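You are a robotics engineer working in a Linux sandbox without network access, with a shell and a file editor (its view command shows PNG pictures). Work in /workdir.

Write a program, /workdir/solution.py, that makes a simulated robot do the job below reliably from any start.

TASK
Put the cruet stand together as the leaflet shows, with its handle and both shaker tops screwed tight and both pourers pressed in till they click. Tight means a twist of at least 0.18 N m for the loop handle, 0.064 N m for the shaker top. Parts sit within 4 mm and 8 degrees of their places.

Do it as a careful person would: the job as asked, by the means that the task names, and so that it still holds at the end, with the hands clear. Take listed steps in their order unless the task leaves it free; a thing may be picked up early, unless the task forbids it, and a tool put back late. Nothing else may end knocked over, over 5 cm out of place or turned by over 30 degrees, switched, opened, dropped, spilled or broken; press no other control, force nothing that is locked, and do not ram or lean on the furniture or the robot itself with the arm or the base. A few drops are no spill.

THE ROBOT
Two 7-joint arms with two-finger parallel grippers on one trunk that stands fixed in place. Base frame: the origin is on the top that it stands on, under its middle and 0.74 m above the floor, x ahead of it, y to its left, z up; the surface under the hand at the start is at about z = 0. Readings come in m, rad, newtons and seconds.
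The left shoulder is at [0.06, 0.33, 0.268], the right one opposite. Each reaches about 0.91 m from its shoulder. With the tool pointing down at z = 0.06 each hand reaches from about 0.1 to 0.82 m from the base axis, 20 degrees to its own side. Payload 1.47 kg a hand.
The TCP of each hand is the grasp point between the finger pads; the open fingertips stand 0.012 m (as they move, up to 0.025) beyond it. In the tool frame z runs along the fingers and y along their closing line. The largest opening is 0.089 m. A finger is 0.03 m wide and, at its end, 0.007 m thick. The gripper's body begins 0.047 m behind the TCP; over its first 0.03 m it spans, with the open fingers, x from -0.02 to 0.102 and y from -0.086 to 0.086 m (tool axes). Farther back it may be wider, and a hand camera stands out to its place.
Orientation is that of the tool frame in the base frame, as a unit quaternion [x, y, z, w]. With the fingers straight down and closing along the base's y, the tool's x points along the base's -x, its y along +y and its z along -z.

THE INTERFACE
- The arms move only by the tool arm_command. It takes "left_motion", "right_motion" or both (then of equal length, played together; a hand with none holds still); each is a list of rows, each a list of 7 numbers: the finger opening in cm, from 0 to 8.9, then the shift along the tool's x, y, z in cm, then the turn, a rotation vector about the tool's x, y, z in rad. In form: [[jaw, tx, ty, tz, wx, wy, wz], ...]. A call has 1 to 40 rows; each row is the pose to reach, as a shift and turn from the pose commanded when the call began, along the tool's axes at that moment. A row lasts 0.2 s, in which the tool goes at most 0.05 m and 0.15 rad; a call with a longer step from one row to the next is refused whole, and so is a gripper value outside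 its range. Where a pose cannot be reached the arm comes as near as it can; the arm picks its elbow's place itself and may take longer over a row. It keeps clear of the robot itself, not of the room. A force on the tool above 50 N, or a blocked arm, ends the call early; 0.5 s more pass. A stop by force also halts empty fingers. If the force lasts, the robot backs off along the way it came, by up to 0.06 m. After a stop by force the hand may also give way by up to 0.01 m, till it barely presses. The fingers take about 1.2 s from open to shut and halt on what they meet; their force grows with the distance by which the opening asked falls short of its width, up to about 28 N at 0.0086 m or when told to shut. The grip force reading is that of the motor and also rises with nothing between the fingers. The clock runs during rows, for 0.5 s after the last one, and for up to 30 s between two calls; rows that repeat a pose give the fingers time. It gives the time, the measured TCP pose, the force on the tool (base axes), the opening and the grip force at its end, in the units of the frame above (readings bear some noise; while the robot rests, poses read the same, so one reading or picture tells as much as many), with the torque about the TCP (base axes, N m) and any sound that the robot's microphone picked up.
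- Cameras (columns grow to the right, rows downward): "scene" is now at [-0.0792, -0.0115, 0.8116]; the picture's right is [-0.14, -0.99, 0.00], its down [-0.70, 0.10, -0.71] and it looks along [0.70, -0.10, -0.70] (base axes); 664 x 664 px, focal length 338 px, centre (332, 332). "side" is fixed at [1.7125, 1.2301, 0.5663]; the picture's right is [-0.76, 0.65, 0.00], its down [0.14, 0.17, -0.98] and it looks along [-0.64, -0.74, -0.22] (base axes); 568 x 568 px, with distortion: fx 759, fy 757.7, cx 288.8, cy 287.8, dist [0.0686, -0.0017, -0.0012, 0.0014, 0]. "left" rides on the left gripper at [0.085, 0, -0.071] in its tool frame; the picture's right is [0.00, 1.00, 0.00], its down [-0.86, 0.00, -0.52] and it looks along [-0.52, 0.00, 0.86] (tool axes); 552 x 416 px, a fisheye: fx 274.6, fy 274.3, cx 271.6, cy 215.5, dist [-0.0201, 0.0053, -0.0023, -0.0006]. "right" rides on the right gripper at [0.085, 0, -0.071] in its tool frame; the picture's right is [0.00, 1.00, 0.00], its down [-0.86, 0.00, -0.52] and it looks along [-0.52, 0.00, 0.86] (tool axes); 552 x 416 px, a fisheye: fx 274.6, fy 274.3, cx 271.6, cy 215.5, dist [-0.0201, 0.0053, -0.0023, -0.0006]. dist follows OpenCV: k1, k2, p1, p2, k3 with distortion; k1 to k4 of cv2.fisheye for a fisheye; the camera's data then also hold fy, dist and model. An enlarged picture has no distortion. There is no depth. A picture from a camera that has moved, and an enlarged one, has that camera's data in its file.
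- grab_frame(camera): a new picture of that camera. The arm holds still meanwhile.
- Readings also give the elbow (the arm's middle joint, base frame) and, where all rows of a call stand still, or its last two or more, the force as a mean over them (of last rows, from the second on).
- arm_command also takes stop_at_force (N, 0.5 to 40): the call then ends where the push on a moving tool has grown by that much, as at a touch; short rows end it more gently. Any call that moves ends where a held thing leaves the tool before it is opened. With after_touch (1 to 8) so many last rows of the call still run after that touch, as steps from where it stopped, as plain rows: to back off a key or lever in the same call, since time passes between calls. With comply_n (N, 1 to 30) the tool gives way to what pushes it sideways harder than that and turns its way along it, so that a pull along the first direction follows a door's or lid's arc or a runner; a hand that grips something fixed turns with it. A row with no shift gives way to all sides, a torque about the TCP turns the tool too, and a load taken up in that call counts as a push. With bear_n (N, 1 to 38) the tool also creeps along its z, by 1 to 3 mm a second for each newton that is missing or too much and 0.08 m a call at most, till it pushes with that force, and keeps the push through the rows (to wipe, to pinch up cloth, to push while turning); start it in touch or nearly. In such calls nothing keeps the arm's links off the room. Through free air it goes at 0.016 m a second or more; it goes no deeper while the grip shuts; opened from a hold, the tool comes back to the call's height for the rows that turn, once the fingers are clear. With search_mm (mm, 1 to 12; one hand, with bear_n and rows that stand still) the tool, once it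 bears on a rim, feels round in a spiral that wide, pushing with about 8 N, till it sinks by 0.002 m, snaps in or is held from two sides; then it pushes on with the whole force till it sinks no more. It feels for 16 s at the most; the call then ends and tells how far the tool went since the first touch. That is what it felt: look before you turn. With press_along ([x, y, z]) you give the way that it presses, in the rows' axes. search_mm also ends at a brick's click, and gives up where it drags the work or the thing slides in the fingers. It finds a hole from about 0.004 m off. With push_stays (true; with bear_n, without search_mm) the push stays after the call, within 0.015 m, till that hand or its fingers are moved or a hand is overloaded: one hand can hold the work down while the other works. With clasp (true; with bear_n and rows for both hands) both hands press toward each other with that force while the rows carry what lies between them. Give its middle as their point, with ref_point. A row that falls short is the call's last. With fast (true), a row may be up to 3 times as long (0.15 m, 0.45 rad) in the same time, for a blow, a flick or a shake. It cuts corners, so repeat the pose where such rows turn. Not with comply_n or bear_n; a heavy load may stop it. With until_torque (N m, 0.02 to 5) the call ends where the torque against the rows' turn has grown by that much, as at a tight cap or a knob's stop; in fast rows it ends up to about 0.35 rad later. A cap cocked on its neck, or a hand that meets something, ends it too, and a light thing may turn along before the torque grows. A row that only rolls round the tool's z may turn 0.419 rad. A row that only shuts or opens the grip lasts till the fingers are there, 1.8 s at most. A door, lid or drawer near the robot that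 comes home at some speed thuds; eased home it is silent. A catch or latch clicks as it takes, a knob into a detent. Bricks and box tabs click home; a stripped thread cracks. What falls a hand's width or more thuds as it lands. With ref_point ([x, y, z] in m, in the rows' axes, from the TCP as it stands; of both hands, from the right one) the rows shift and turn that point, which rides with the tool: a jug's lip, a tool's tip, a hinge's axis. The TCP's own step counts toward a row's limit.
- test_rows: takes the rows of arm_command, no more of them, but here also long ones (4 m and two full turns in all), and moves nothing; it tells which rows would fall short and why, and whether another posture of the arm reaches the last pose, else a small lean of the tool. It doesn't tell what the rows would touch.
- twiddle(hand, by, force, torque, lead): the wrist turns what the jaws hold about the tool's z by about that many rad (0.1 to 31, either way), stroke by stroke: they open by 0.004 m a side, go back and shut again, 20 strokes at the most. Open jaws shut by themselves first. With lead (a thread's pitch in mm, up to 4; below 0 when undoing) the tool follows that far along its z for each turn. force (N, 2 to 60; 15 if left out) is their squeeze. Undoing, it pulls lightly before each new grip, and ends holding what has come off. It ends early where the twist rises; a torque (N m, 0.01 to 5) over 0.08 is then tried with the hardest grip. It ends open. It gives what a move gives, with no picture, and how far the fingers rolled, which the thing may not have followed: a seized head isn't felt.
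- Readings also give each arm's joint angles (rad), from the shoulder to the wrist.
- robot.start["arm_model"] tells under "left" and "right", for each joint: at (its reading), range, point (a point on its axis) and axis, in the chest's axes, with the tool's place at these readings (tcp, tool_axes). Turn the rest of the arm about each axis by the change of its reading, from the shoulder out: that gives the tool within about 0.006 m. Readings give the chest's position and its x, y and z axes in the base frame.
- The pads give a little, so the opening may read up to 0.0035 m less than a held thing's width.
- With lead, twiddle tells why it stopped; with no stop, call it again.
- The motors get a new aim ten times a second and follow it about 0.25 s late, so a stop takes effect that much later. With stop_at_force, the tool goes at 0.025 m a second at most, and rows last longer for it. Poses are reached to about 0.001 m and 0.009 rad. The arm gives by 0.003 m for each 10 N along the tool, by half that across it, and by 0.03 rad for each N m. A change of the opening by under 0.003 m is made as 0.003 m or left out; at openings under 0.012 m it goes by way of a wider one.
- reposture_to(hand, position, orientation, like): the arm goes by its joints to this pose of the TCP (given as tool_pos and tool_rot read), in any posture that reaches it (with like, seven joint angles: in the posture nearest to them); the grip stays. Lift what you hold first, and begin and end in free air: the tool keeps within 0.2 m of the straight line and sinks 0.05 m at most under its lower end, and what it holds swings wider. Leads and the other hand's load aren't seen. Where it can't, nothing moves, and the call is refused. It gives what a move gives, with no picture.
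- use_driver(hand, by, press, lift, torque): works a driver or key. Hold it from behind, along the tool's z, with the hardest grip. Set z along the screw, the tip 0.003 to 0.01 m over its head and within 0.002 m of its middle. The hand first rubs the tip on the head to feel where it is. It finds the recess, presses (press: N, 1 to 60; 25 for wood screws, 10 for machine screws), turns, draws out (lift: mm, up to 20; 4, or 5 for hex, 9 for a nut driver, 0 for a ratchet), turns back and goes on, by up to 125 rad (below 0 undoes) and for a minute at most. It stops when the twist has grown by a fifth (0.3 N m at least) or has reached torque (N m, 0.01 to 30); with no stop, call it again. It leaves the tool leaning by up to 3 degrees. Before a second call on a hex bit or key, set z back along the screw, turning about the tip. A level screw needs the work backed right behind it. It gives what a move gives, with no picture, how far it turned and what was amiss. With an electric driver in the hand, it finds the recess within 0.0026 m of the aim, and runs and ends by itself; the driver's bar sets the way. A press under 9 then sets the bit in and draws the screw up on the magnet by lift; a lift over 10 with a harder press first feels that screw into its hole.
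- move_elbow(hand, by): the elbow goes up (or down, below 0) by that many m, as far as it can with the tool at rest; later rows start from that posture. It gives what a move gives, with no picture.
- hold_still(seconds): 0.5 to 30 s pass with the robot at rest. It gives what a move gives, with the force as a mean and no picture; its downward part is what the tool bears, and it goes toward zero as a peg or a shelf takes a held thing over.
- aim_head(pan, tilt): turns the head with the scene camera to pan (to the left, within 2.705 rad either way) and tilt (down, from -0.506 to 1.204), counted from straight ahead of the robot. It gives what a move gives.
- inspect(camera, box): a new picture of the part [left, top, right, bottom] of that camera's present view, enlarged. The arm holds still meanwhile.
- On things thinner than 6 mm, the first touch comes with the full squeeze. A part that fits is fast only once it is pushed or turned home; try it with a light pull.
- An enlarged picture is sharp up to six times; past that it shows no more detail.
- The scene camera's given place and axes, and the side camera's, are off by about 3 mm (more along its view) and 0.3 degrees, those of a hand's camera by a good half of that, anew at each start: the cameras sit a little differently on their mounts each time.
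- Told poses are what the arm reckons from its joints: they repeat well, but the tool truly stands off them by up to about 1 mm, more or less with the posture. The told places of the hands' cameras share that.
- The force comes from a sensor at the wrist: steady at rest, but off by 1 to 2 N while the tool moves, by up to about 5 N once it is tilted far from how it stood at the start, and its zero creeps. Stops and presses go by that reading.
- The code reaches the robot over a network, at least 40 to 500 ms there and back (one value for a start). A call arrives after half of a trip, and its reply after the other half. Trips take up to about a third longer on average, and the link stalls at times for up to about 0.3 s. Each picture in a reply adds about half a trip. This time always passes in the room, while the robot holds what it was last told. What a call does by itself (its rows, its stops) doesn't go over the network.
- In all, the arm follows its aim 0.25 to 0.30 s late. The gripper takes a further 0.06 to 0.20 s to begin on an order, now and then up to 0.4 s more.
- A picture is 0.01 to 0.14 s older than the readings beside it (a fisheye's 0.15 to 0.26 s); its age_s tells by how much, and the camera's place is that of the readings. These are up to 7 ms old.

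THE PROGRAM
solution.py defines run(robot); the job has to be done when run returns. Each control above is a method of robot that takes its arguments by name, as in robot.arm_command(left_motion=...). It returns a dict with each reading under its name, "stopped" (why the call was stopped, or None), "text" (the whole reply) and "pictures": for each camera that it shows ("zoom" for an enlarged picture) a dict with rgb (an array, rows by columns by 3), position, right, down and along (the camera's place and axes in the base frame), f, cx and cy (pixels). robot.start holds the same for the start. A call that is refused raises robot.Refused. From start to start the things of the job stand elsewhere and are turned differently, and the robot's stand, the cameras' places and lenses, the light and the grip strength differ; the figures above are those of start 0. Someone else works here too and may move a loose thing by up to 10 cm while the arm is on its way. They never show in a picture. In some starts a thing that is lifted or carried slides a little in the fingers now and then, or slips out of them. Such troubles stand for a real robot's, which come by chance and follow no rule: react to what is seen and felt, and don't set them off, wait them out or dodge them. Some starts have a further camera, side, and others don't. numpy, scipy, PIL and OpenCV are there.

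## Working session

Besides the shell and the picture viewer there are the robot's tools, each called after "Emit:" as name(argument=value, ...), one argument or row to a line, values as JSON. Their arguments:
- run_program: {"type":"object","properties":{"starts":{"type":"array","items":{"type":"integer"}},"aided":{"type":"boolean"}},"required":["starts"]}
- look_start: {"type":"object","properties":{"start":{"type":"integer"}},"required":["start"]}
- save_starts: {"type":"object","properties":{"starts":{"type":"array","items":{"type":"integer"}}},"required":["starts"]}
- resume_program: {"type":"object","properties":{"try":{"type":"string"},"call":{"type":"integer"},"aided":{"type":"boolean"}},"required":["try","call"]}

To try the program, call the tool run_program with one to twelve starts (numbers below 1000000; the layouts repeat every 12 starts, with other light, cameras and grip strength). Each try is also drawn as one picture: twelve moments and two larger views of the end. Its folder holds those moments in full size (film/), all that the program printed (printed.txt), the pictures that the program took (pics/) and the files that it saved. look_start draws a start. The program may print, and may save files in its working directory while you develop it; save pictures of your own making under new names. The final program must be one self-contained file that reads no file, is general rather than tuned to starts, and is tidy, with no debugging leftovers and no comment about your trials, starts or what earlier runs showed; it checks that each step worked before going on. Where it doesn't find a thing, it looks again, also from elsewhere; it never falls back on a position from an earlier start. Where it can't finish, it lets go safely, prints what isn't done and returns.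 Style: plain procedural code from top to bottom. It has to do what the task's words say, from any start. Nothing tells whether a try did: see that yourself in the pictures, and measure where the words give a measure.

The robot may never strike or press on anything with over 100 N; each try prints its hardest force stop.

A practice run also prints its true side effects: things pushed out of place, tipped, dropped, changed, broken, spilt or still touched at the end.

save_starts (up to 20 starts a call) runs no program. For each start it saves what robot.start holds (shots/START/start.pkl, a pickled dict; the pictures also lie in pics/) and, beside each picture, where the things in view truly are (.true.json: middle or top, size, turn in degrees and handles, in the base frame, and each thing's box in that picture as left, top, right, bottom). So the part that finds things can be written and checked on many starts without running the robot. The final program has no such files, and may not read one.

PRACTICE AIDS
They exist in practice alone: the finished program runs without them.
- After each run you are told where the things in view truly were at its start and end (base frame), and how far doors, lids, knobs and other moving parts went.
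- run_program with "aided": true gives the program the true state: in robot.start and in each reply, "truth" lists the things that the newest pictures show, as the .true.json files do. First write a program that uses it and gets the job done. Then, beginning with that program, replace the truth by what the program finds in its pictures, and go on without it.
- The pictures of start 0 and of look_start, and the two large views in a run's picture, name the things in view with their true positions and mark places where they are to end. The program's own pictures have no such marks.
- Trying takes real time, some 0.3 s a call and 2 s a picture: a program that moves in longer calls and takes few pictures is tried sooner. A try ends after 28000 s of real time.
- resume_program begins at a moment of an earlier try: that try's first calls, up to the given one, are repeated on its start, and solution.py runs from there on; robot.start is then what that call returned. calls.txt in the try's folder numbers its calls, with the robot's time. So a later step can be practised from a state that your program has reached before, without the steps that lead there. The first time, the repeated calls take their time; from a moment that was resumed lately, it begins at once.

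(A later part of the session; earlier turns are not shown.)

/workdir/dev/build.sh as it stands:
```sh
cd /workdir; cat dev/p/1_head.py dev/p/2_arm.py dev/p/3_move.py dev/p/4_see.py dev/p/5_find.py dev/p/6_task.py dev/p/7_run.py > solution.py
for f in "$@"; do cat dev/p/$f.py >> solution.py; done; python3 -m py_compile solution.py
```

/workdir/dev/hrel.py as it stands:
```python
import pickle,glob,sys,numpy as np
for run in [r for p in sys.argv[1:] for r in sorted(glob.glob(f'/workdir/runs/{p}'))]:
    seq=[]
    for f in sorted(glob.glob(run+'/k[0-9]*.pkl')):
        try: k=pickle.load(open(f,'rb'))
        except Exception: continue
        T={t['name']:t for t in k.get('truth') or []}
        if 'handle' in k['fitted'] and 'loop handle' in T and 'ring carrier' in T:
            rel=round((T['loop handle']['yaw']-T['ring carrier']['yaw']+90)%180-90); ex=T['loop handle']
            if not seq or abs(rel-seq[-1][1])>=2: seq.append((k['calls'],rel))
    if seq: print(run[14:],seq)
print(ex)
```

View /tmp/leafs.png

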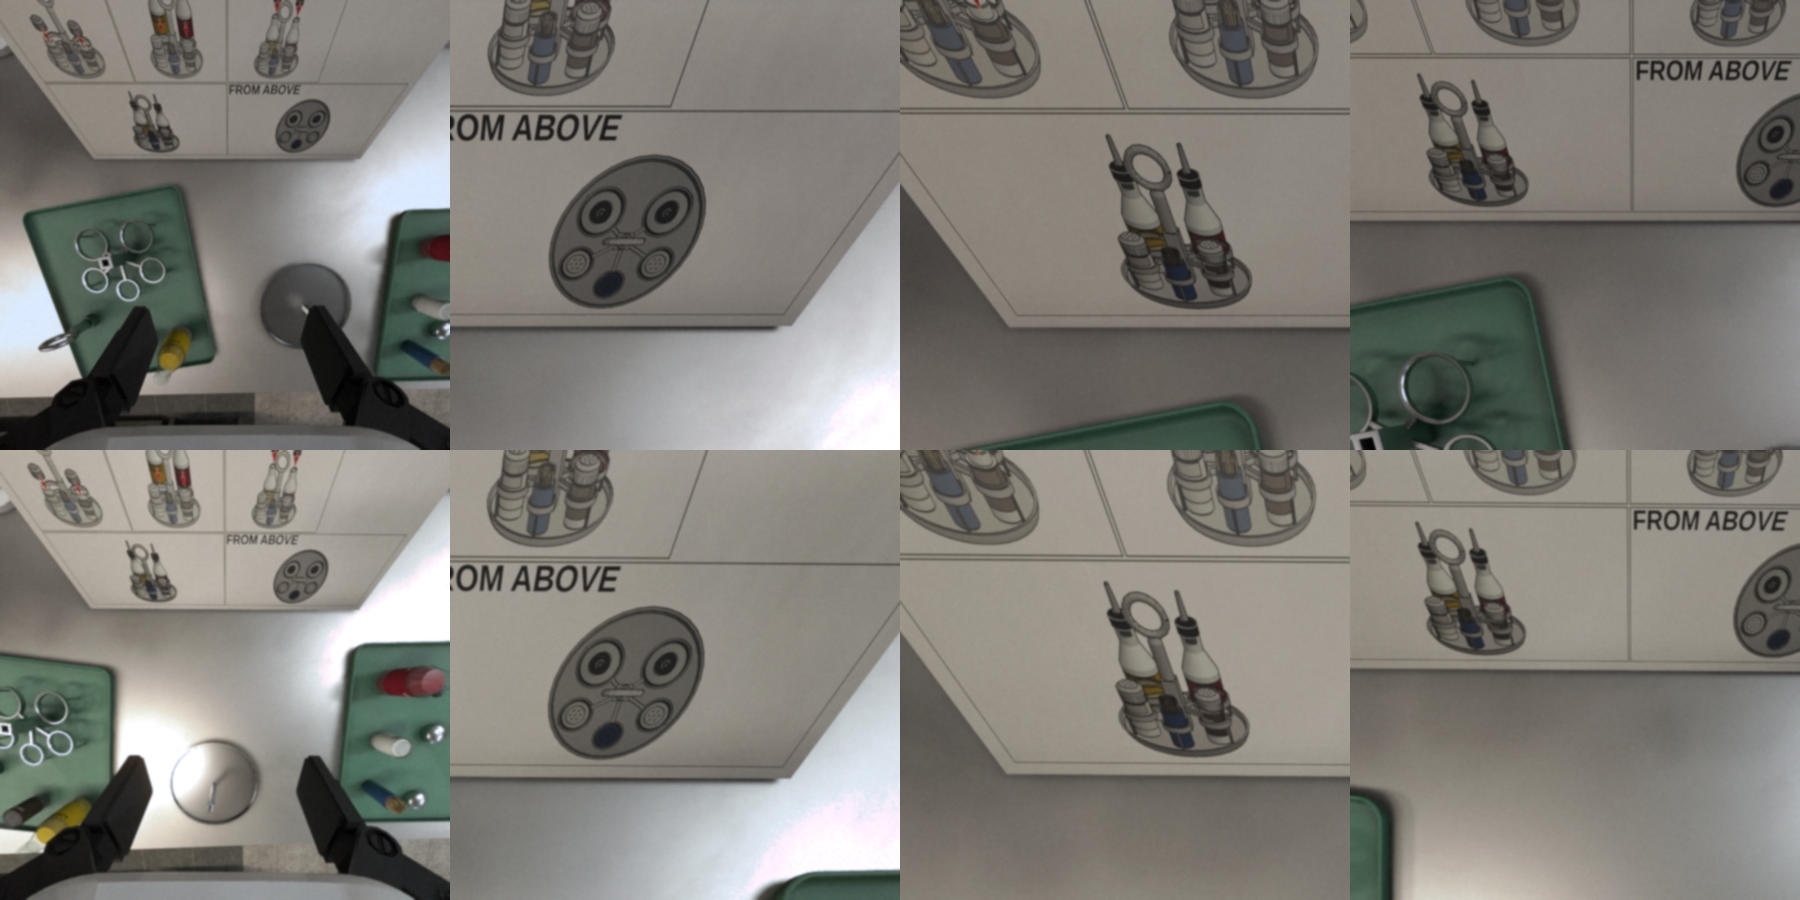

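Emit:
run_program(
  starts=[2,3,4,5,7,8,9,10,11],
  aided=true,
)

```text
start 2: the program ran to its end; ended at 18 s after 12 calls; force stops 0; side effects: none; picture: runs/068_start2/film.png
truly, at the start (base frame, m): cruet stand dish middle [0.638, -0.126, 0.044], turned -172.0 degrees; ring carrier middle [0.466, -0.446, 0.038], turned 86.0 degrees; oil cruet middle [0.624, -0.401, 0.059], turned 86.0 degrees; vinegar cruet middle [0.447, 0.105, 0.059], turned 90.0 degrees; salt shaker middle [0.547, 0.105, 0.035], turned 90.0 degrees; pepper shaker middle [0.619, -0.481, 0.035], turned 86.0 degrees; toothpick holder middle [0.637, 0.1, 0.038], turned 90.0 degrees; loop handle middle [0.554, -0.552, 0.052], turned 86.0 degrees; pourer middle [0.598, 0.222, 0.016], turned -60.0 degrees; pourer middle [0.594, 0.294, 0.017], turned -76.0 degrees; shaker top middle [0.491, 0.182, 0.013], turned -74.0 degrees; shaker top middle [0.505, 0.341, 0.009], turned 60.0 degrees; cruet leaflet middle [0.223, -0.061, 0.133], turned 90.0 degrees; right cruet tray middle [0.547, 0.175, 0.008], turned 90.0 degrees; red staff t-shirt middle [0.513, 0.487, 0.044], its own corners (two of the hem, then the upper outer ends) [[0.521, 0.392, 0.005], [0.494, 0.497, 0.002], [0.642, 0.406, 0.012], [0.453, 0.417, 0.001]], the middle of its top edge [0.545, 0.597, 0.005], 12% lying open
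truly, at the end (base frame, m): cruet stand dish middle [0.638, -0.126, 0.044], turned -172.0 degrees; ring carrier middle [0.466, -0.446, 0.038], turned 86.0 degrees; oil cruet middle [0.624, -0.401, 0.059], turned 86.0 degrees; vinegar cruet middle [0.447, 0.105, 0.059], turned 90.0 degrees; salt shaker middle [0.547, 0.105, 0.035], turned 90.0 degrees; pepper shaker middle [0.619, -0.481, 0.035], turned 86.0 degrees; toothpick holder middle [0.637, 0.1, 0.038], turned 90.0 degrees; loop handle middle [0.554, -0.552, 0.052], turned 86.0 degrees; pourer middle [0.598, 0.222, 0.016], turned -60.0 degrees; pourer middle [0.594, 0.294, 0.017], turned -76.0 degrees; shaker top middle [0.491, 0.182, 0.013], turned -74.0 degrees; shaker top middle [0.505, 0.341, 0.009], turned 60.0 degrees; red staff t-shirt middle [0.513, 0.487, 0.044], its own corners (two of the hem, then the upper outer ends) [[0.521, 0.392, 0.005], [0.494, 0.497, 0.002], [0.642, 0.406, 0.012], [0.453, 0.417, 0.001]], the middle of its top edge [0.545, 0.597, 0.005], 12% lying open; cruet leaflet middle [0.223, -0.061, 0.133], turned 90.0 degrees; right cruet tray middle [0.547, 0.175, 0.008], turned 90.0 degrees
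right [ 4.99493420e+02 -5.66150597e+01  2.40000000e+02  4.00000000e-01
  2.00000000e+01]

start 3: the program ran to its end; ended at 18 s after 10 calls; force stops 0; side effects: none; picture: runs/068_start3/film.png
truly, at the start (base frame, m): cruet stand dish middle [0.522, -0.132, 0.044], turned 4.0 degrees; ring carrier middle [0.448, -0.5, 0.038], turned 91.0 degrees; oil cruet middle [0.601, -0.443, 0.059], turned 91.0 degrees; vinegar cruet middle [0.447, 0.105, 0.059], turned 90.0 degrees; salt shaker middle [0.547, 0.105, 0.035], turned 90.0 degrees; pepper shaker middle [0.602, -0.523, 0.035], turned 91.0 degrees; toothpick holder middle [0.637, 0.1, 0.038], turned 90.0 degrees; loop handle middle [0.543, -0.599, 0.052], turned 91.0 degrees; pourer middle [0.543, 0.19, 0.016], turned -87.0 degrees; pourer middle [0.451, 0.175, 0.016], turned 150.0 degrees; shaker top middle [0.599, 0.204, 0.013], turned -80.0 degrees; shaker top middle [0.484, 0.338, 0.009], turned -84.0 degrees; cruet leaflet middle [0.227, -0.126, 0.133], turned 88.0 degrees; right cruet tray middle [0.547, 0.175, 0.008], turned 90.0 degrees
truly, at the end (base frame, m): cruet stand dish middle [0.522, -0.132, 0.044], turned 4.0 degrees; ring carrier middle [0.448, -0.5, 0.038], turned 91.0 degrees; oil cruet middle [0.601, -0.443, 0.059], turned 91.0 degrees; vinegar cruet middle [0.447, 0.105, 0.059], turned 90.0 degrees; salt shaker middle [0.547, 0.105, 0.035], turned 90.0 degrees; pepper shaker middle [0.602, -0.523, 0.035], turned 91.0 degrees; toothpick holder middle [0.637, 0.1, 0.038], turned 90.0 degrees; loop handle middle [0.543, -0.599, 0.052], turned 91.0 degrees; pourer middle [0.543, 0.19, 0.016], turned -87.0 degrees; pourer middle [0.451, 0.175, 0.016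], turned 150.0 degrees; shaker top middle [0.599, 0.204, 0.013], turned -80.0 degrees; shaker top middle [0.484, 0.338, 0.009], turned -84.0 degrees; red staff t-shirt middle [0.513, 0.487, 0.044], its own corners (two of the hem, then the upper outer ends) [[0.521, 0.392, 0.005], [0.494, 0.497, 0.002], [0.642, 0.406, 0.012], [0.453, 0.417, 0.001]], the middle of its top edge [0.545, 0.597, 0.005], 12% lying open; cruet leaflet middle [0.227, -0.126, 0.133], turned 88.0 degrees; right cruet tray middle [0.547, 0.175, 0.008], turned 90.0 degrees; left cruet tray middle [0.502, -0.519, 0.01], turned 91.0 degrees
right [ 499.3355233  -140.42286411  240.         -182.          -35.        ]

start 4: the program ran to its end; ended at 19 s after 10 calls; force stops 0; side effects: none; picture: runs/068_start4/film.png
truly, at the start (base frame, m): cruet stand dish middle [0.627, -0.084, 0.044], turned -78.0 degrees; ring carrier middle [0.467, -0.416, 0.038], turned 93.0 degrees; oil cruet middle [0.619, -0.353, 0.059], turned 93.0 degrees; vinegar cruet middle [0.447, 0.105, 0.059], turned 90.0 degrees; salt shaker middle [0.547, 0.105, 0.035], turned 90.0 degrees; pepper shaker middle [0.623, -0.433, 0.035], turned 93.0 degrees; toothpick holder middle [0.637, 0.1, 0.038], turned 90.0 degrees; loop handle middle [0.566, -0.511, 0.052], turned 93.0 degrees; pourer middle [0.485, 0.283, 0.016], turned -39.0 degrees; pourer middle [0.657, 0.176, 0.016], turned 58.0 degrees; shaker top middle [0.591, 0.345, 0.009], turned -152.0 degrees; shaker top middle [0.556, 0.157, 0.013], turned -49.0 degrees; cruet leaflet middle [0.219, -0.264, 0.133], turned 91.0 degrees; right cruet tray middle [0.547, 0.175, 0.008], turned 90.0 degrees
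truly, at the end (base frame, m): cruet stand dish middle [0.627, -0.084, 0.044], turned -78.0 degrees; ring carrier middle [0.467, -0.416, 0.038], turned 93.0 degrees; oil cruet middle [0.619, -0.353, 0.059], turned 93.0 degrees; vinegar cruet middle [0.447, 0.105, 0.059], turned 90.0 degrees; salt shaker middle [0.547, 0.105, 0.035], turned 90.0 degrees; pepper shaker middle [0.623, -0.433, 0.035], turned 93.0 degrees; toothpick holder middle [0.637, 0.1, 0.038], turned 90.0 degrees; loop handle middle [0.566, -0.511, 0.052], turned 93.0 degrees; pourer middle [0.485, 0.283, 0.016], turned -39.0 degrees; pourer middle [0.657, 0.176, 0.016], turned 58.0 degrees; shaker top middle [0.591, 0.345, 0.009], turned -152.0 degrees; shaker top middle [0.556, 0.157, 0.013], turned -49.0 degrees; left cruet tray middle [0.523, -0.433, 0.01], turned 93.0 degrees; red staff t-shirt middle [0.512, 0.487, 0.044], its own corners (two of the hem, then the upper outer ends) [[0.521, 0.393, 0.005], [0.493, 0.497, 0.002], [0.642, 0.406, 0.012], [0.453, 0.417, 0.001]], the middle of its top edge [0.545, 0.598, 0.005], 12% lying open; cruet leaflet middle [0.219, -0.264, 0.133], turned 91.0 degrees
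right [ 484.41940224 -260.4033119   240.         -178.6         -35.        ]

start 5: the program ran to its end; ended at 17 s after 12 calls; force stops 0; side effects: none; picture: runs/068_start5/film.png
truly, at the start (base frame, m): cruet stand dish middle [0.586, -0.139, 0.044], turned 12.0 degrees; ring carrier middle [0.47, -0.462, 0.038], turned 98.0 degrees; oil cruet middle [0.616, -0.387, 0.059], turned 98.0 degrees; vinegar cruet middle [0.468, 0.095, 0.059], turned 96.0 degrees; salt shaker middle [0.567, 0.106, 0.035], turned 96.0 degrees; pepper shaker middle [0.627, -0.466, 0.035], turned 98.0 degrees; toothpick holder middle [0.657, 0.111, 0.038], turned 96.0 degrees; loop handle middle [0.577, -0.548, 0.052], turned 98.0 degrees; pourer middle [0.673, 0.288, 0.016], turned -13.0 degrees; pourer middle [0.584, 0.257, 0.016], turned -43.0 degrees; shaker top middle [0.468, 0.194, 0.013], turned 83.0 degrees; shaker top middle [0.56, 0.185, 0.013], turned 75.0 degrees; cruet leaflet middle [0.223, -0.038, 0.133], turned 86.0 degrees; right cruet tray middle [0.56, 0.176, 0.008], turned 96.0 degrees; red staff t-shirt middle [0.513, 0.487, 0.044], its own corners (two of the hem, then the upper outer ends) [[0.521, 0.392, 0.005], [0.494, 0.497, 0.002], [0.642, 0.406, 0.012], [0.453, 0.417, 0.001]], the middle of its top edge [0.545, 0.597, 0.005], 12% lying open; left cruet tray middle [0.527, -0.474, 0.01], turned 98.0 degrees
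truly, at the end (base frame, m): cruet stand dish middle [0.586, -0.139, 0.044], turned 12.0 degrees; ring carrier middle [0.47, -0.462, 0.038], turned 98.0 degrees; oil cruet middle [0.616, -0.387, 0.059], turned 98.0 degrees; vinegar cruet middle [0.468, 0.095, 0.059], turned 96.0 degrees; salt shaker middle [0.567, 0.106, 0.035], turned 96.0 degrees; pepper shaker middle [0.627, -0.466, 0.035], turned 98.0 degrees; toothpick holder middle [0.657, 0.111, 0.038], turned 96.0 degrees; loop handle middle [0.577, -0.548, 0.052], turned 98.0 degrees; pourer middle [0.673, 0.288, 0.016], turned -13.0 degrees; pourer middle [0.584, 0.257, 0.016], turned -43.0 degrees; shaker top middle [0.468, 0.194, 0.013], turned 83.0 degrees; shaker top middle [0.56, 0.185, 0.013], turned 75.0 degrees; red staff t-shirt middle [0.513, 0.487, 0.044], its own corners (two of the hem, then the upper outer ends) [[0.521, 0.392, 0.005], [0.494, 0.497, 0.002], [0.642, 0.406, 0.012], [0.453, 0.417, 0.001]], the middle of its top edge [0.545, 0.597, 0.005], 12% lying open; cruet leaflet middle [0.223, -0.038, 0.133], turned 86.0 degrees; right cruet tray middle [0.56, 0.176, 0.008], turned 96.0 degrees
right [495.84229357 -59.83424791 240.          -4.          20.        ]

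start 7: the program ran to its end; ended at 12 s after 8 calls; force stops 0; side effects: none; picture: runs/068_start7/film.png
truly, at the start (base frame, m): cruet stand dish middle [0.516, 0.134, 0.044], turned 83.0 degrees; ring carrier middle [0.42, -0.179, 0.038], turned 88.0 degrees; oil cruet middle [0.577, -0.13, 0.059], turned 88.0 degrees; vinegar cruet middle [0.397, 0.355, 0.059], turned 90.0 degrees; salt shaker middle [0.497, 0.355, 0.035], turned 90.0 degrees; pepper shaker middle [0.573, -0.21, 0.035], turned 88.0 degrees; toothpick holder middle [0.587, 0.35, 0.038], turned 90.0 degrees; loop handle middle [0.511, -0.283, 0.052], turned 88.0 degrees; pourer middle [0.411, 0.452, 0.016], turned -83.0 degrees; pourer middle [0.496, 0.588, 0.012], turned 29.0 degrees; shaker top middle [0.535, 0.417, 0.013], turned -179.0 degrees; shaker top middle [0.472, 0.435, 0.013], turned 14.0 degrees; cruet leaflet middle [0.176, -0.006, 0.133], turned 93.0 degrees; right cruet tray middle [0.497, 0.425, 0.008], turned 90.0 degrees; left cruet tray middle [0.474, -0.201, 0.01], turned 88.0 degrees
truly, at the end (base frame, m): cruet stand dish middle [0.516, 0.134, 0.044], turned 83.0 degrees; ring carrier middle [0.42, -0.179, 0.038], turned 88.0 degrees; oil cruet middle [0.577, -0.13, 0.059], turned 88.0 degrees; vinegar cruet middle [0.397, 0.355, 0.059], turned 90.0 degrees; salt shaker middle [0.497, 0.355, 0.035], turned 90.0 degrees; pepper shaker middle [0.573, -0.21, 0.035], turned 88.0 degrees; toothpick holder middle [0.587, 0.35, 0.038], turned 90.0 degrees; loop handle middle [0.511, -0.283, 0.052], turned 88.0 degrees; pourer middle [0.411, 0.452, 0.016], turned -83.0 degrees; pourer middle [0.496, 0.588, 0.012], turned 29.0 degrees;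 shaker top middle [0.535, 0.417, 0.013], turned -179.0 degrees; shaker top middle [0.472, 0.435, 0.013], turned 14.0 degrees; cruet leaflet middle [0.176, -0.006, 0.133], turned 93.0 degrees; left cruet tray middle [0.474, -0.201, 0.01], turned 88.0 degrees; right cruet tray middle [0.497, 0.425, 0.008], turned 90.0 degrees; red staff t-shirt middle [0.463, 0.737, 0.044], its own corners (two of the hem, then the upper outer ends) [[0.472, 0.642, 0.005], [0.444, 0.747, 0.002], [0.592, 0.656, 0.012], [0.403, 0.667, 0.001]], the middle of its top edge [0.495, 0.848, 0.005], 12% lying open
right [436.46721668  12.45344027 240.           3.6         20.        ]

start 8: the program ran to its end; ended at 21 s after 12 calls; force stops 0; side effects: none; picture: runs/068_start8/film.png
truly, at the start (base frame, m): cruet stand dish middle [0.613, -0.135, 0.044], turned 176.0 degrees; ring carrier middle [0.492, -0.409, 0.038], turned 91.0 degrees; oil cruet middle [0.646, -0.353, 0.059], turned 91.0 degrees; vinegar cruet middle [0.447, 0.105, 0.059], turned 90.0 degrees; salt shaker middle [0.547, 0.105, 0.035], turned 90.0 degrees; pepper shaker middle [0.647, -0.433, 0.035], turned 91.0 degrees; toothpick holder middle [0.637, 0.1, 0.038], turned 90.0 degrees; loop handle middle [0.587, -0.508, 0.052], turned 91.0 degrees; pourer middle [0.629, 0.316, 0.015], turned 66.0 degrees; pourer middle [0.481, 0.153, 0.016], turned 159.0 degrees; shaker top middle [0.584, 0.162, 0.013], turned 5.0 degrees; shaker top middle [0.553, 0.342, 0.009], turned 46.0 degrees; cruet leaflet middle [0.223, -0.028, 0.133], turned 100.0 degrees; right cruet tray middle [0.547, 0.175, 0.008], turned 90.0 degrees; red staff t-shirt middle [0.513, 0.487, 0.044], its own corners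 (two of the hem, then the upper outer ends) [[0.521, 0.392, 0.005], [0.494, 0.497, 0.002], [0.642, 0.406, 0.012], [0.453, 0.417, 0.001]], the middle of its top edge [0.545, 0.597, 0.005], 12% lying open
truly, at the end (base frame, m): cruet stand dish middle [0.613, -0.135, 0.044], turned 176.0 degrees; ring carrier middle [0.492, -0.409, 0.038], turned 91.0 degrees; oil cruet middle [0.646, -0.353, 0.059], turned 91.0 degrees; vinegar cruet middle [0.447, 0.105, 0.059], turned 90.0 degrees; salt shaker middle [0.547, 0.105, 0.035], turned 90.0 degrees; pepper shaker middle [0.647, -0.433, 0.035], turned 91.0 degrees; toothpick holder middle [0.637, 0.1, 0.038], turned 90.0 degrees; loop handle middle [0.587, -0.508, 0.052], turned 91.0 degrees; pourer middle [0.629, 0.316, 0.015], turned 66.0 degrees; pourer middle [0.481, 0.153, 0.016], turned 159.0 degrees; shaker top middle [0.584, 0.162, 0.013], turned 5.0 degrees; shaker top middle [0.553, 0.342, 0.009], turned 46.0 degrees; right cruet tray middle [0.547, 0.175, 0.008], turned 90.0 degrees; red staff t-shirt middle [0.513, 0.487, 0.044], its own corners (two of the hem, then the upper outer ends) [[0.521, 0.392, 0.005], [0.494, 0.497, 0.002], [0.642, 0.406, 0.012], [0.453, 0.417, 0.001]], the middle of its top edge [0.545, 0.597, 0.005], 12% lying open; cruet leaflet middle [0.223, -0.028, 0.133], turned 100.0 degrees
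right [ 489.37448363   13.59800981  240.         -170.6         -20.        ]

start 9: the program ran to its end; ended at 22 s after 12 calls; force stops 0; side effects: none; picture: runs/068_start9/film.png
truly, at the start (base frame, m): cruet stand dish middle [0.589, -0.125, 0.044], turned -151.0 degrees; ring carrier middle [0.476, -0.408, 0.038], turned 87.0 degrees; oil cruet middle [0.633, -0.362, 0.059], turned 87.0 degrees; vinegar cruet middle [0.463, 0.099, 0.059], turned 90.0 degrees; salt shaker middle [0.563, 0.099, 0.035], turned 90.0 degrees; pepper shaker middle [0.629, -0.442, 0.035], turned 87.0 degrees; toothpick holder middle [0.653, 0.093, 0.038], turned 90.0 degrees; loop handle middle [0.565, -0.513, 0.052], turned 87.0 degrees; pourer middle [0.527, 0.221, 0.016], turned -136.0 degrees; pourer middle [0.449, 0.318, 0.014], turned 109.0 degrees; shaker top middle [0.624, 0.272, 0.013], turned 17.0 degrees; shaker top middle [0.58, 0.18, 0.013], turned 35.0 degrees; cruet leaflet middle [0.231, -0.037, 0.133], turned 98.0 degrees; right cruet tray middle [0.563, 0.169, 0.008], turned 90.0 degrees; left cruet tray middle [0.529, -0.431, 0.01], turned 87.0 degrees; red staff t-shirt middle [0.513, 0.487, 0.044], its own corners (two of the hem, then the upper outer ends) [[0.521, 0.392, 0.005], [0.494, 0.497, 0.002], [0.642, 0.406, 0.012], [0.453, 0.417, 0.001]], the middle of its top edge [0.545, 0.597, 0.005], 12% lying open
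truly, at the end (base frame, m): cruet stand dish middle [0.589, -0.125, 0.044], turned -151.0 degrees; ring carrier middle [0.476, -0.408, 0.038], turned 87.0 degrees; oil cruet middle [0.633, -0.362, 0.059], turned 87.0 degrees; vinegar cruet middle [0.463, 0.099, 0.059], turned 90.0 degrees; salt shaker middle [0.563, 0.099, 0.035], turned 90.0 degrees; pepper shaker middle [0.629, -0.442, 0.035], turned 87.0 degrees; toothpick holder middle [0.653, 0.093, 0.038], turned 90.0 degrees; loop handle middle [0.565, -0.513, 0.052], turned 87.0 degrees; pourer middle [0.527, 0.221, 0.016], turned -136.0 degrees; pourer middle [0.449, 0.318, 0.014], turned 109.0 degrees; shaker top middle [0.624, 0.272, 0.013], turned 17.0 degrees; shaker top middle [0.58, 0.18, 0.013], turned 35.0 degrees; red staff t-shirt middle [0.513, 0.487, 0.044], its own corners (two of the hem, then the upper outer ends) [[0.521, 0.392, 0.005], [0.494, 0.497, 0.002], [0.642, 0.406, 0.012], [0.453, 0.417, 0.001]], the middle of its top edge [0.545, 0.597, 0.005], 12% lying open; right cruet tray middle [0.563, 0.169, 0.008], turned 90.0 degrees; cruet leaflet middle [0.231, -0.037, 0.133], turned 98.0 degrees
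right [ 495.6035299     1.44241771  240.         -171.6         -20.        ]

start 10: the program ran to its end; ended at 20 s after 12 calls; force stops 0; side effects: none; picture: runs/068_start10/film.png
truly, at the start (base frame, m): cruet stand dish middle [0.637, -0.096, 0.044], turned 179.0 degrees; ring carrier middle [0.498, -0.452, 0.038], turned 80.0 degrees; oil cruet middle [0.659, -0.424, 0.059], turned 80.0 degrees; vinegar cruet middle [0.456, 0.109, 0.059], turned 87.0 degrees; salt shaker middle [0.556, 0.104, 0.035], turned 87.0 degrees; pepper shaker middle [0.646, -0.503, 0.035], turned 80.0 degrees; toothpick holder middle [0.646, 0.095, 0.038], turned 87.0 degrees; loop handle middle [0.574, -0.566, 0.052], turned 80.0 degrees; pourer middle [0.459, 0.224, 0.016], turned -68.0 degrees; pourer middle [0.51, 0.162, 0.016], turned 151.0 degrees; shaker top middle [0.583, 0.154, 0.013], turned 40.0 degrees; shaker top middle [0.664, 0.19, 0.013], turned 177.0 degrees; cruet leaflet middle [0.232, -0.117, 0.133], turned 92.0 degrees; right cruet tray middle [0.56, 0.174, 0.008], turned 87.0 degrees; red staff t-shirt middle [0.513, 0.487, 0.044], its own corners (two of the hem, then the upper outer ends) [[0.521, 0.392, 0.005], [0.494, 0.497, 0.002], [0.642, 0.406, 0.012], [0.453, 0.417, 0.001]], the middle of its top edge [0.545, 0.597, 0.005], 12% lying open
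truly, at the end (base frame, m): cruet stand dish middle [0.637, -0.096, 0.044], turned 179.0 degrees; ring carrier middle [0.498, -0.452, 0.038], turned 80.0 degrees; oil cruet middle [0.659, -0.424, 0.059], turned 80.0 degrees; vinegar cruet middle [0.456, 0.109, 0.059], turned 87.0 degrees; salt shaker middle [0.556, 0.104, 0.035], turned 87.0 degrees; pepper shaker middle [0.646, -0.503, 0.035], turned 80.0 degrees; toothpick holder middle [0.646, 0.095, 0.038], turned 87.0 degrees; loop handle middle [0.574, -0.566, 0.052], turned 80.0 degrees; pourer middle [0.459, 0.224, 0.016], turned -68.0 degrees; pourer middle [0.51, 0.162, 0.016], turned 151.0 degrees; shaker top middle [0.583, 0.154, 0.013], turned 40.0 degrees; shaker top middle [0.664, 0.19, 0.013], turned 177.0 degrees; red staff t-shirt middle [0.513, 0.487, 0.044], its own corners (two of the hem, then the upper outer ends) [[0.521, 0.392, 0.005], [0.494, 0.497, 0.002], [0.642, 0.406, 0.012], [0.453, 0.417, 0.001]], the middle of its top edge [0.545, 0.597, 0.005], 12% lying open; cruet leaflet middle [0.232, -0.117, 0.133], turned 92.0 degrees; right cruet tray middle [0.56, 0.174, 0.008], turned 87.0 degrees; left cruet tray middle [0.548, -0.481, 0.01], turned 80.0 degrees
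right [ 501.3355233  -114.57713589  240.         -178.          -35.        ]

start 11: the program ran to its end; ended at 17 s after 10 calls; force stops 0; side effects: none; picture: runs/068_start11/film.png
truly, at the start (base frame, m): cruet stand dish middle [0.524, -0.066, 0.044], turned 64.0 degrees; ring carrier middle [0.431, -0.323, 0.038], turned 92.0 degrees; oil cruet middle [0.583, -0.263, 0.059], turned 92.0 degrees; vinegar cruet middle [0.397, 0.255, 0.059], turned 90.0 degrees; salt shaker middle [0.497, 0.255, 0.035], turned 90.0 degrees; pepper shaker middle [0.586, -0.343, 0.035], turned 92.0 degrees; toothpick holder middle [0.587, 0.25, 0.038], turned 90.0 degrees; loop handle middle [0.528, -0.42, 0.052], turned 92.0 degrees; pourer middle [0.514, 0.468, 0.014], turned 93.0 degrees; pourer middle [0.441, 0.425, 0.016], turned -75.0 degrees; shaker top middle [0.478, 0.334, 0.013], turned 153.0 degrees; shaker top middle [0.401, 0.365, 0.013], turned -43.0 degrees; cruet leaflet middle [0.164, 0.015, 0.133], turned 88.0 degrees; right cruet tray middle [0.497, 0.325, 0.008], turned 90.0 degrees
truly, at the end (base frame, m): cruet stand dish middle [0.524, -0.066, 0.044], turned 64.0 degrees; ring carrier middle [0.431, -0.323, 0.038], turned 92.0 degrees; oil cruet middle [0.583, -0.263, 0.059], turned 92.0 degrees; vinegar cruet middle [0.397, 0.255, 0.059], turned 90.0 degrees; salt shaker middle [0.497, 0.255, 0.035], turned 90.0 degrees; pepper shaker middle [0.586, -0.343, 0.035], turned 92.0 degrees; toothpick holder middle [0.587, 0.25, 0.038], turned 90.0 degrees; loop handle middle [0.528, -0.42, 0.052], turned 92.0 degrees; pourer middle [0.514, 0.468, 0.014], turned 93.0 degrees; pourer middle [0.441, 0.425, 0.016], turned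 -75.0 degrees; shaker top middle [0.478, 0.334, 0.013], turned 153.0 degrees; shaker top middle [0.401, 0.365, 0.013], turned -43.0 degrees; cruet leaflet middle [0.164, 0.015, 0.133], turned 88.0 degrees; left cruet tray middle [0.486, -0.341, 0.01], turned 92.0 degrees; right cruet tray middle [0.497, 0.325, 0.008], turned 90.0 degrees
left [432.3667713    8.01909505 240.          -1.8         20.        ]
```

```bash
cd /workdir && bash dev/build.sh && python3 - <<'EOF'
import cv2,numpy as np
ims=[]
for s in (2,3,4,5,7,8,9,10,11):
    im=cv2.resize(cv2.imread(f'runs/068_start{s}/leaf2.png'),(400,400)).astype(float)
    im=np.clip(im*170/np.percentile(im,70),0,255).astype(np.uint8); cv2.putText(im,str(s),(5,25),0,0.9,(0,0,255),2); ims.append(im)
ims.append(ims[0]*0)
cv2.imwrite('/tmp/leafs.png',np.vstack([np.hstack(ims[:5]),np.hstack(ims[5:])]))
EOF
```

```text
(no output)
```

View /tmp/leafs.png

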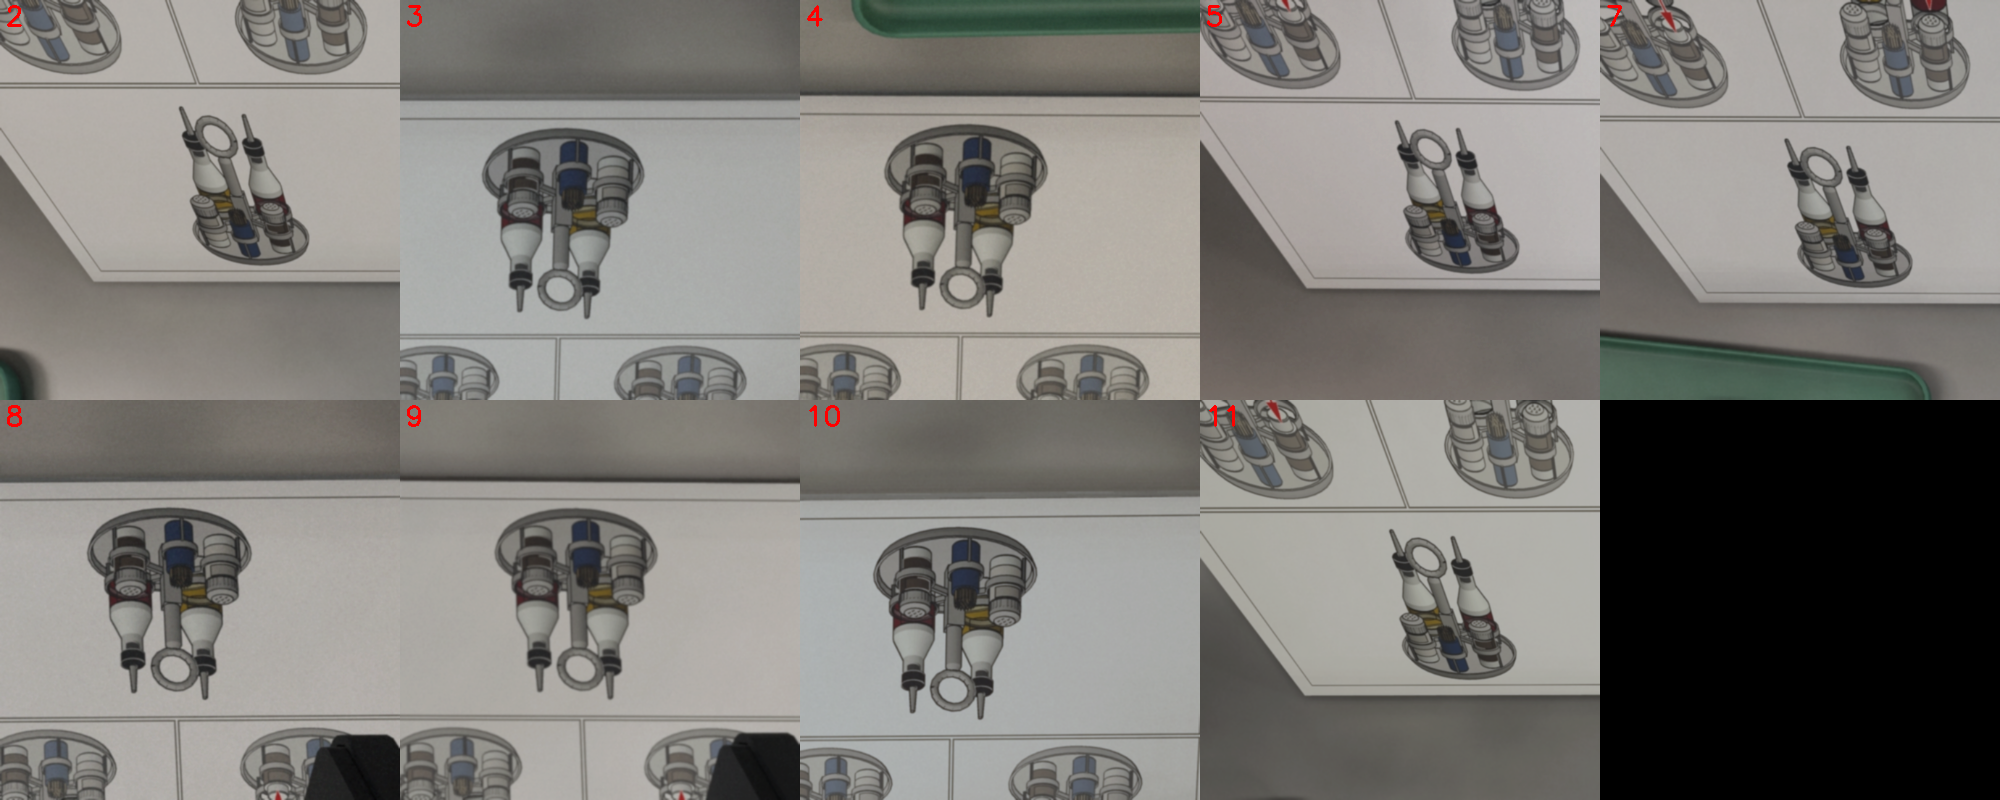

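```bash
cd /workdir && python3 dev/hrel.py '05[2-9]*' | head -60 | cut -c1-100; for r in runs/05[2-9]* runs/065*; do [ -f $r/log.txt ] && awk -v r=$r '/== STEP fit_handle/{f=1} /== STEP fill_ring/{f=0} f&&/FEEL/{print r,$0}' $r/log.txt; done
```

```text
052_start101 [(187, 2)]
052_start103 [(244, -1)]
052_start106 [(187, 1)]
052_start108 [(196, 1)]
052_start109 [(242, 2)]
052_start110 [(188, 1)]
052_start111 [(184, 3)]
052_start112 [(183, 1)]
055_start113 [(184, 0)]
055_start114 [(196, 1)]
055_start115 [(233, 6)]
055_start116 [(188, 2)]
055_start117 [(192, 1)]
055_start118 [(278, 0)]
055_start119 [(256, 1)]
055_start120 [(200, 1)]
058_start121 [(182, 6)]
058_start122 [(191, 2)]
058_start123 [(183, 4)]
058_start124 [(182, 11)]
058_start125 [(185, 7)]
058_start126 [(193, 2)]
058_start127 [(182, 1)]
058_start128 [(185, -1)]
059_start129 [(185, 1)]
059_start130 [(180, 1)]
059_start131 [(193, 3)]
059_start132 [(188, 2)]
059_start133 [(229, 5)]
059_start134 [(189, 2)]
059_start135 [(188, 2)]
059_start136 [(188, 7)]
{'name': 'loop handle', 'centre': [0.503, -0.102, 0.122], 'size': [0.049, 0.016, 0.096], 'yaw': -126
runs/052_start108    FEEL calls 2 [0.8, -0.4, -0.3]
runs/056_start103    FEEL calls 81 [-0.7, 2.3, 9.7]
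runs/056_start108    FEEL calls 72 [-0.4, 3.3, 20.3]
runs/056_start109    FEEL calls 74 [0.2, 2.4, 23.8]
runs/056_start118    FEEL calls 76 [-0.6, 2.7, 19.9]
runs/056_start119    FEEL calls 75 [-0.2, 2.7, 28.2]
runs/057_start103    FEEL calls 66 [-0.5, 2.8, 35.0]
runs/057_start108    FEEL calls 78 [-0.5, 3.0, 22.3]
runs/057_start109    FEEL calls 78 [-0.3, 2.8, 22.9]
runs/057_start119    FEEL calls 74 [-1.6, 2.3, 28.2]
runs/058_start122    FEEL calls 2 [1.1, -0.4, -0.2]
runs/059_start129    FEEL calls 2 [0.5, -1.2, 0.1]
runs/065_start144    FEEL calls 75 [-0.0, 2.7, 28.0]
```

```bash
cd /workdir && for r in runs/056* runs/057*; do echo -n "$r: "; grep 'tighten_handle<\|fit_handle<' $r/log.txt | tail -n 7 | sed -e 's/^#\([0-9]*\) [0-9]* \(.\)[a-z_<]* . \[[^,]*,[^,]*, \([^,]*\), \([^,]*\),.* T\([-0-9.]*\) w.*/\2\4:\5/' | tr '\n' ' '; grep 'LOOK.*dish' $r/log.txt | tail -n 1 | sed 's/.*true/true/'; done;  awk '/== STEP fit_handle/,/FEEL/' runs/065_start144/log.txt | sed -e 's/\] w\([0-9.]*\) \[.*\]/] w\1/' | cut -c1-140 | sed -n '8,30p'
```

```text
runs/056_start103: f-47.1:0.02 f-47.2:0.02 f-172.9:-0.06 t-175.5:0.16 t-178.4:0.21 t178.7:0.27 t176.0:0.31 true yaw 99 tilt 0
runs/056_start108: true yaw -170 tilt 0
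runs/056_start109: f-45.8:0.01 f-45.9:-0.02 f-156.3:-0.05 t-158.8:0.15 t-161.7:0.18 t-164.8:0.25 t-167.6:0.3 true yaw -171 tilt 0
runs/056_start118: f-60.7:0.0 f-60.8:0.0 f-156.7:-0.11 t-159.3:0.18 t-162.2:0.2 t-164.8:0.25 t-168.0:0.33 true yaw -170 tilt 0
runs/056_start119: f127.8:0.04 f-52.5:0.01 f-52.5:0.02 f-158.2:-0.13 t-160.4:0.2 t-163.4:0.24 t-166.2:0.3 true yaw 101 tilt 0
runs/057_start103: f-46.9:0.02 f-47.1:0.02 f-171.7:-0.07 t-174.0:0.17 t-177.0:0.2 t-179.8:0.26 t177.3:0.31 true yaw 100 tilt 0
runs/057_start108: f-62.6:0.02 f-172.1:0.03 t-174.8:0.15 t-177.6:0.19 t179.3:0.25 t176.6:0.29 t173.5:0.36 true yaw -170 tilt 0
runs/057_start109: f-45.3:0.0 f-45.4:-0.02 f-170.0:-0.06 t-172.8:0.15 t-175.6:0.19 t-178.7:0.23 t178.6:0.31 true yaw -170 tilt 0
runs/057_start119: f-52.0:0.0 f-52.0:0.01 f-173.6:-0.08 t-176.1:0.16 t-179.0:0.19 t177.9:0.24 t175.0:0.3 true yaw 98 tilt 0
#160 272 grasp<insert r [568.8, -580.9, 80.5, 80.3, -0.1] F[-0.4, 0.4, -0.3] T0.0 w39.6 [0.04, 0.58, -0.57, 1.79, 0.39, 0.88, 1.03]
#161 274 set_jaws<grasp r [568.8, -580.9, 80.4, 80.3, -0.1] F[-0.7, 0.2, -0.3] T0.0 w7.9 [0.04, 0.58, -0.57, 1.8, 0.39, 0.88, 1.03]
#162 277 travel<deliver r [569.0, -580.6, 135.5, 80.3, -0.1] F[-0.2, 0.1, -1.6] T-0.01 w7.9 [0.06, 0.49, -0.61, 1.75, 0.33, 1.0, 1.07]
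#163 283 travel<deliver r [501.2, -100.0, 211.9, -150.1, -0.2] F[-0.1, 0.2, -1.7] T0.0 w7.9 [0.46, 0.11, 0.02, 1.96, -0.01, 1.08, -0.04]
   INHAND k026 handle shift [-0.0, -1.5, -0.0] rate 0.63 ERR [-0.4, 2.1, 28.5] true yaw -60 tilt 1
   LOOK k027 dish [500.9, -99.5, 0.0, -170.3, 0.0] rate 0.58 moved 0.5 ERR [-1.1, 0.5, 0.0] true yaw -170 tilt 0
#166 285 lower<lower r [501.2, -100.3, 211.9, -150.1, -0.1] F[-0.3, 0.1, -1.7] T0.0 w7.9 [0.46, 0.11, 0.02, 1.96, -0.01, 1.08, -0.04]
#167 288 lower<lower r [502.1, -100.0, 182.4, -150.1, 0.1] F[1.0, 2.0, -2.4] T-0.02 w7.9 [0.45, 0.14, 0.02, 2.01, 0.0, 0.99, -0.04] stopped 
   LOWER short 28.0 aside [-1.0, -0.5]
#168 290 feel_for_seat<feel_for_seat r [501.2, -102.0, 185.6, -150.1, -0.1] F[-0.1, 0.4, -1.5] T0.0 w7.9 [0.46, 0.13, 0.02, 2.01, -0.01, 1.0
#169 291 feel_for_seat<feel_for_seat r [500.5, -102.3, 182.1, -150.1, -0.1] F[-1.8, -0.7, -0.4] T0.01 w7.9 [0.45, 0.13, 0.02, 2.02, -0.0, 0.
#170 293 feel_for_seat<feel_for_seat r [500.9, -100.4, 185.1, -150.2, -0.6] F[-2.7, -2.7, -0.2] T-0.01 w7.9 [0.46, 0.14, 0.03, 2.0, -0.01, 1
#171 294 feel_for_seat<feel_for_seat r [501.1, -100.1, 182.4, -150.1, -0.3] F[-0.9, -0.6, -0.8] T0.0 w7.9 [0.46, 0.14, 0.03, 2.0, -0.01, 1.0
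#172 296 feel_for_seat<feel_for_seat r [501.8, -101.7, 185.1, -150.1, 0.2] F[-1.3, 0.2, -1.6] T0.0 w7.9 [0.45, 0.13, 0.03, 2.01, 0.0, 1.0, -
#173 297 feel_for_seat<feel_for_seat r [501.9, -101.6, 182.1, -150.1, 0.4] F[-0.5, -0.1, -0.5] T0.01 w7.9 [0.45, 0.13, 0.03, 2.02, -0.0, 0.9
#174 298 feel_for_seat<feel_for_seat r [502.0, -100.9, 185.0, -150.1, 0.3] F[-0.5, -0.6, -1.4] T0.0 w7.9 [0.45, 0.13, 0.03, 2.01, -0.01, 1.0
#175 300 feel_for_seat<feel_for_seat r [501.7, -100.3, 182.5, -150.1, 0.3] F[-0.6, -1.2, -0.6] T0.0 w7.9 [0.45, 0.14, 0.03, 2.01, -0.01, 0.9
#176 301 feel_for_seat<feel_for_seat r [501.5, -100.9, 185.8, -150.1, 0.2] F[1.2, 0.5, -2.0] T0.0 w7.9 [0.45, 0.13, 0.03, 2.01, 0.0, 1.0, -0
#177 303 feel_for_seat<feel_for_seat r [500.9, -100.8, 182.4, -150.1, 0.1] F[0.8, 0.4, -0.4] T0.0 w7.9 [0.45, 0.13, 0.03, 2.01, -0.0, 0.99, 
#178 304 feel_for_seat<feel_for_seat r [502.4, -101.6, 184.8, -150.5, -0.5] F[-0.1, 1.2, -2.3] T0.0 w7.9 [0.45, 0.14, 0.03, 2.0, -0.0, 1.01,
#179 306 feel_for_seat<feel_for_seat r [502.8, -101.7, 182.3, -150.6, -0.6] F[-0.6, -0.2, -0.1] T0.0 w7.9 [0.45, 0.15, 0.03, 2.0, -0.0, 1.01
#180 307 feel_for_seat<feel_for_seat r [501.0, -100.1, 185.5, -149.7, 0.1] F[0.4, -1.9, -1.7] T0.0 w7.9 [0.45, 0.13, 0.03, 2.01, -0.01, 1.0,
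#181 308 feel_for_seat<feel_for_seat r [500.8, -99.5, 182.3, -149.8, 0.2] F[-0.7, -0.8, -0.2] T0.01 w7.9 [0.45, 0.14, 0.03, 2.01, -0.0, 0.99
```

```bash
cd /workdir && bash dev/build.sh && md5sum solution.py dev/sol_067.py
```

```text
ea360a013c86ed4c140d379944eb94b6  solution.py
ea360a013c86ed4c140d379944eb94b6  dev/sol_067.py
```

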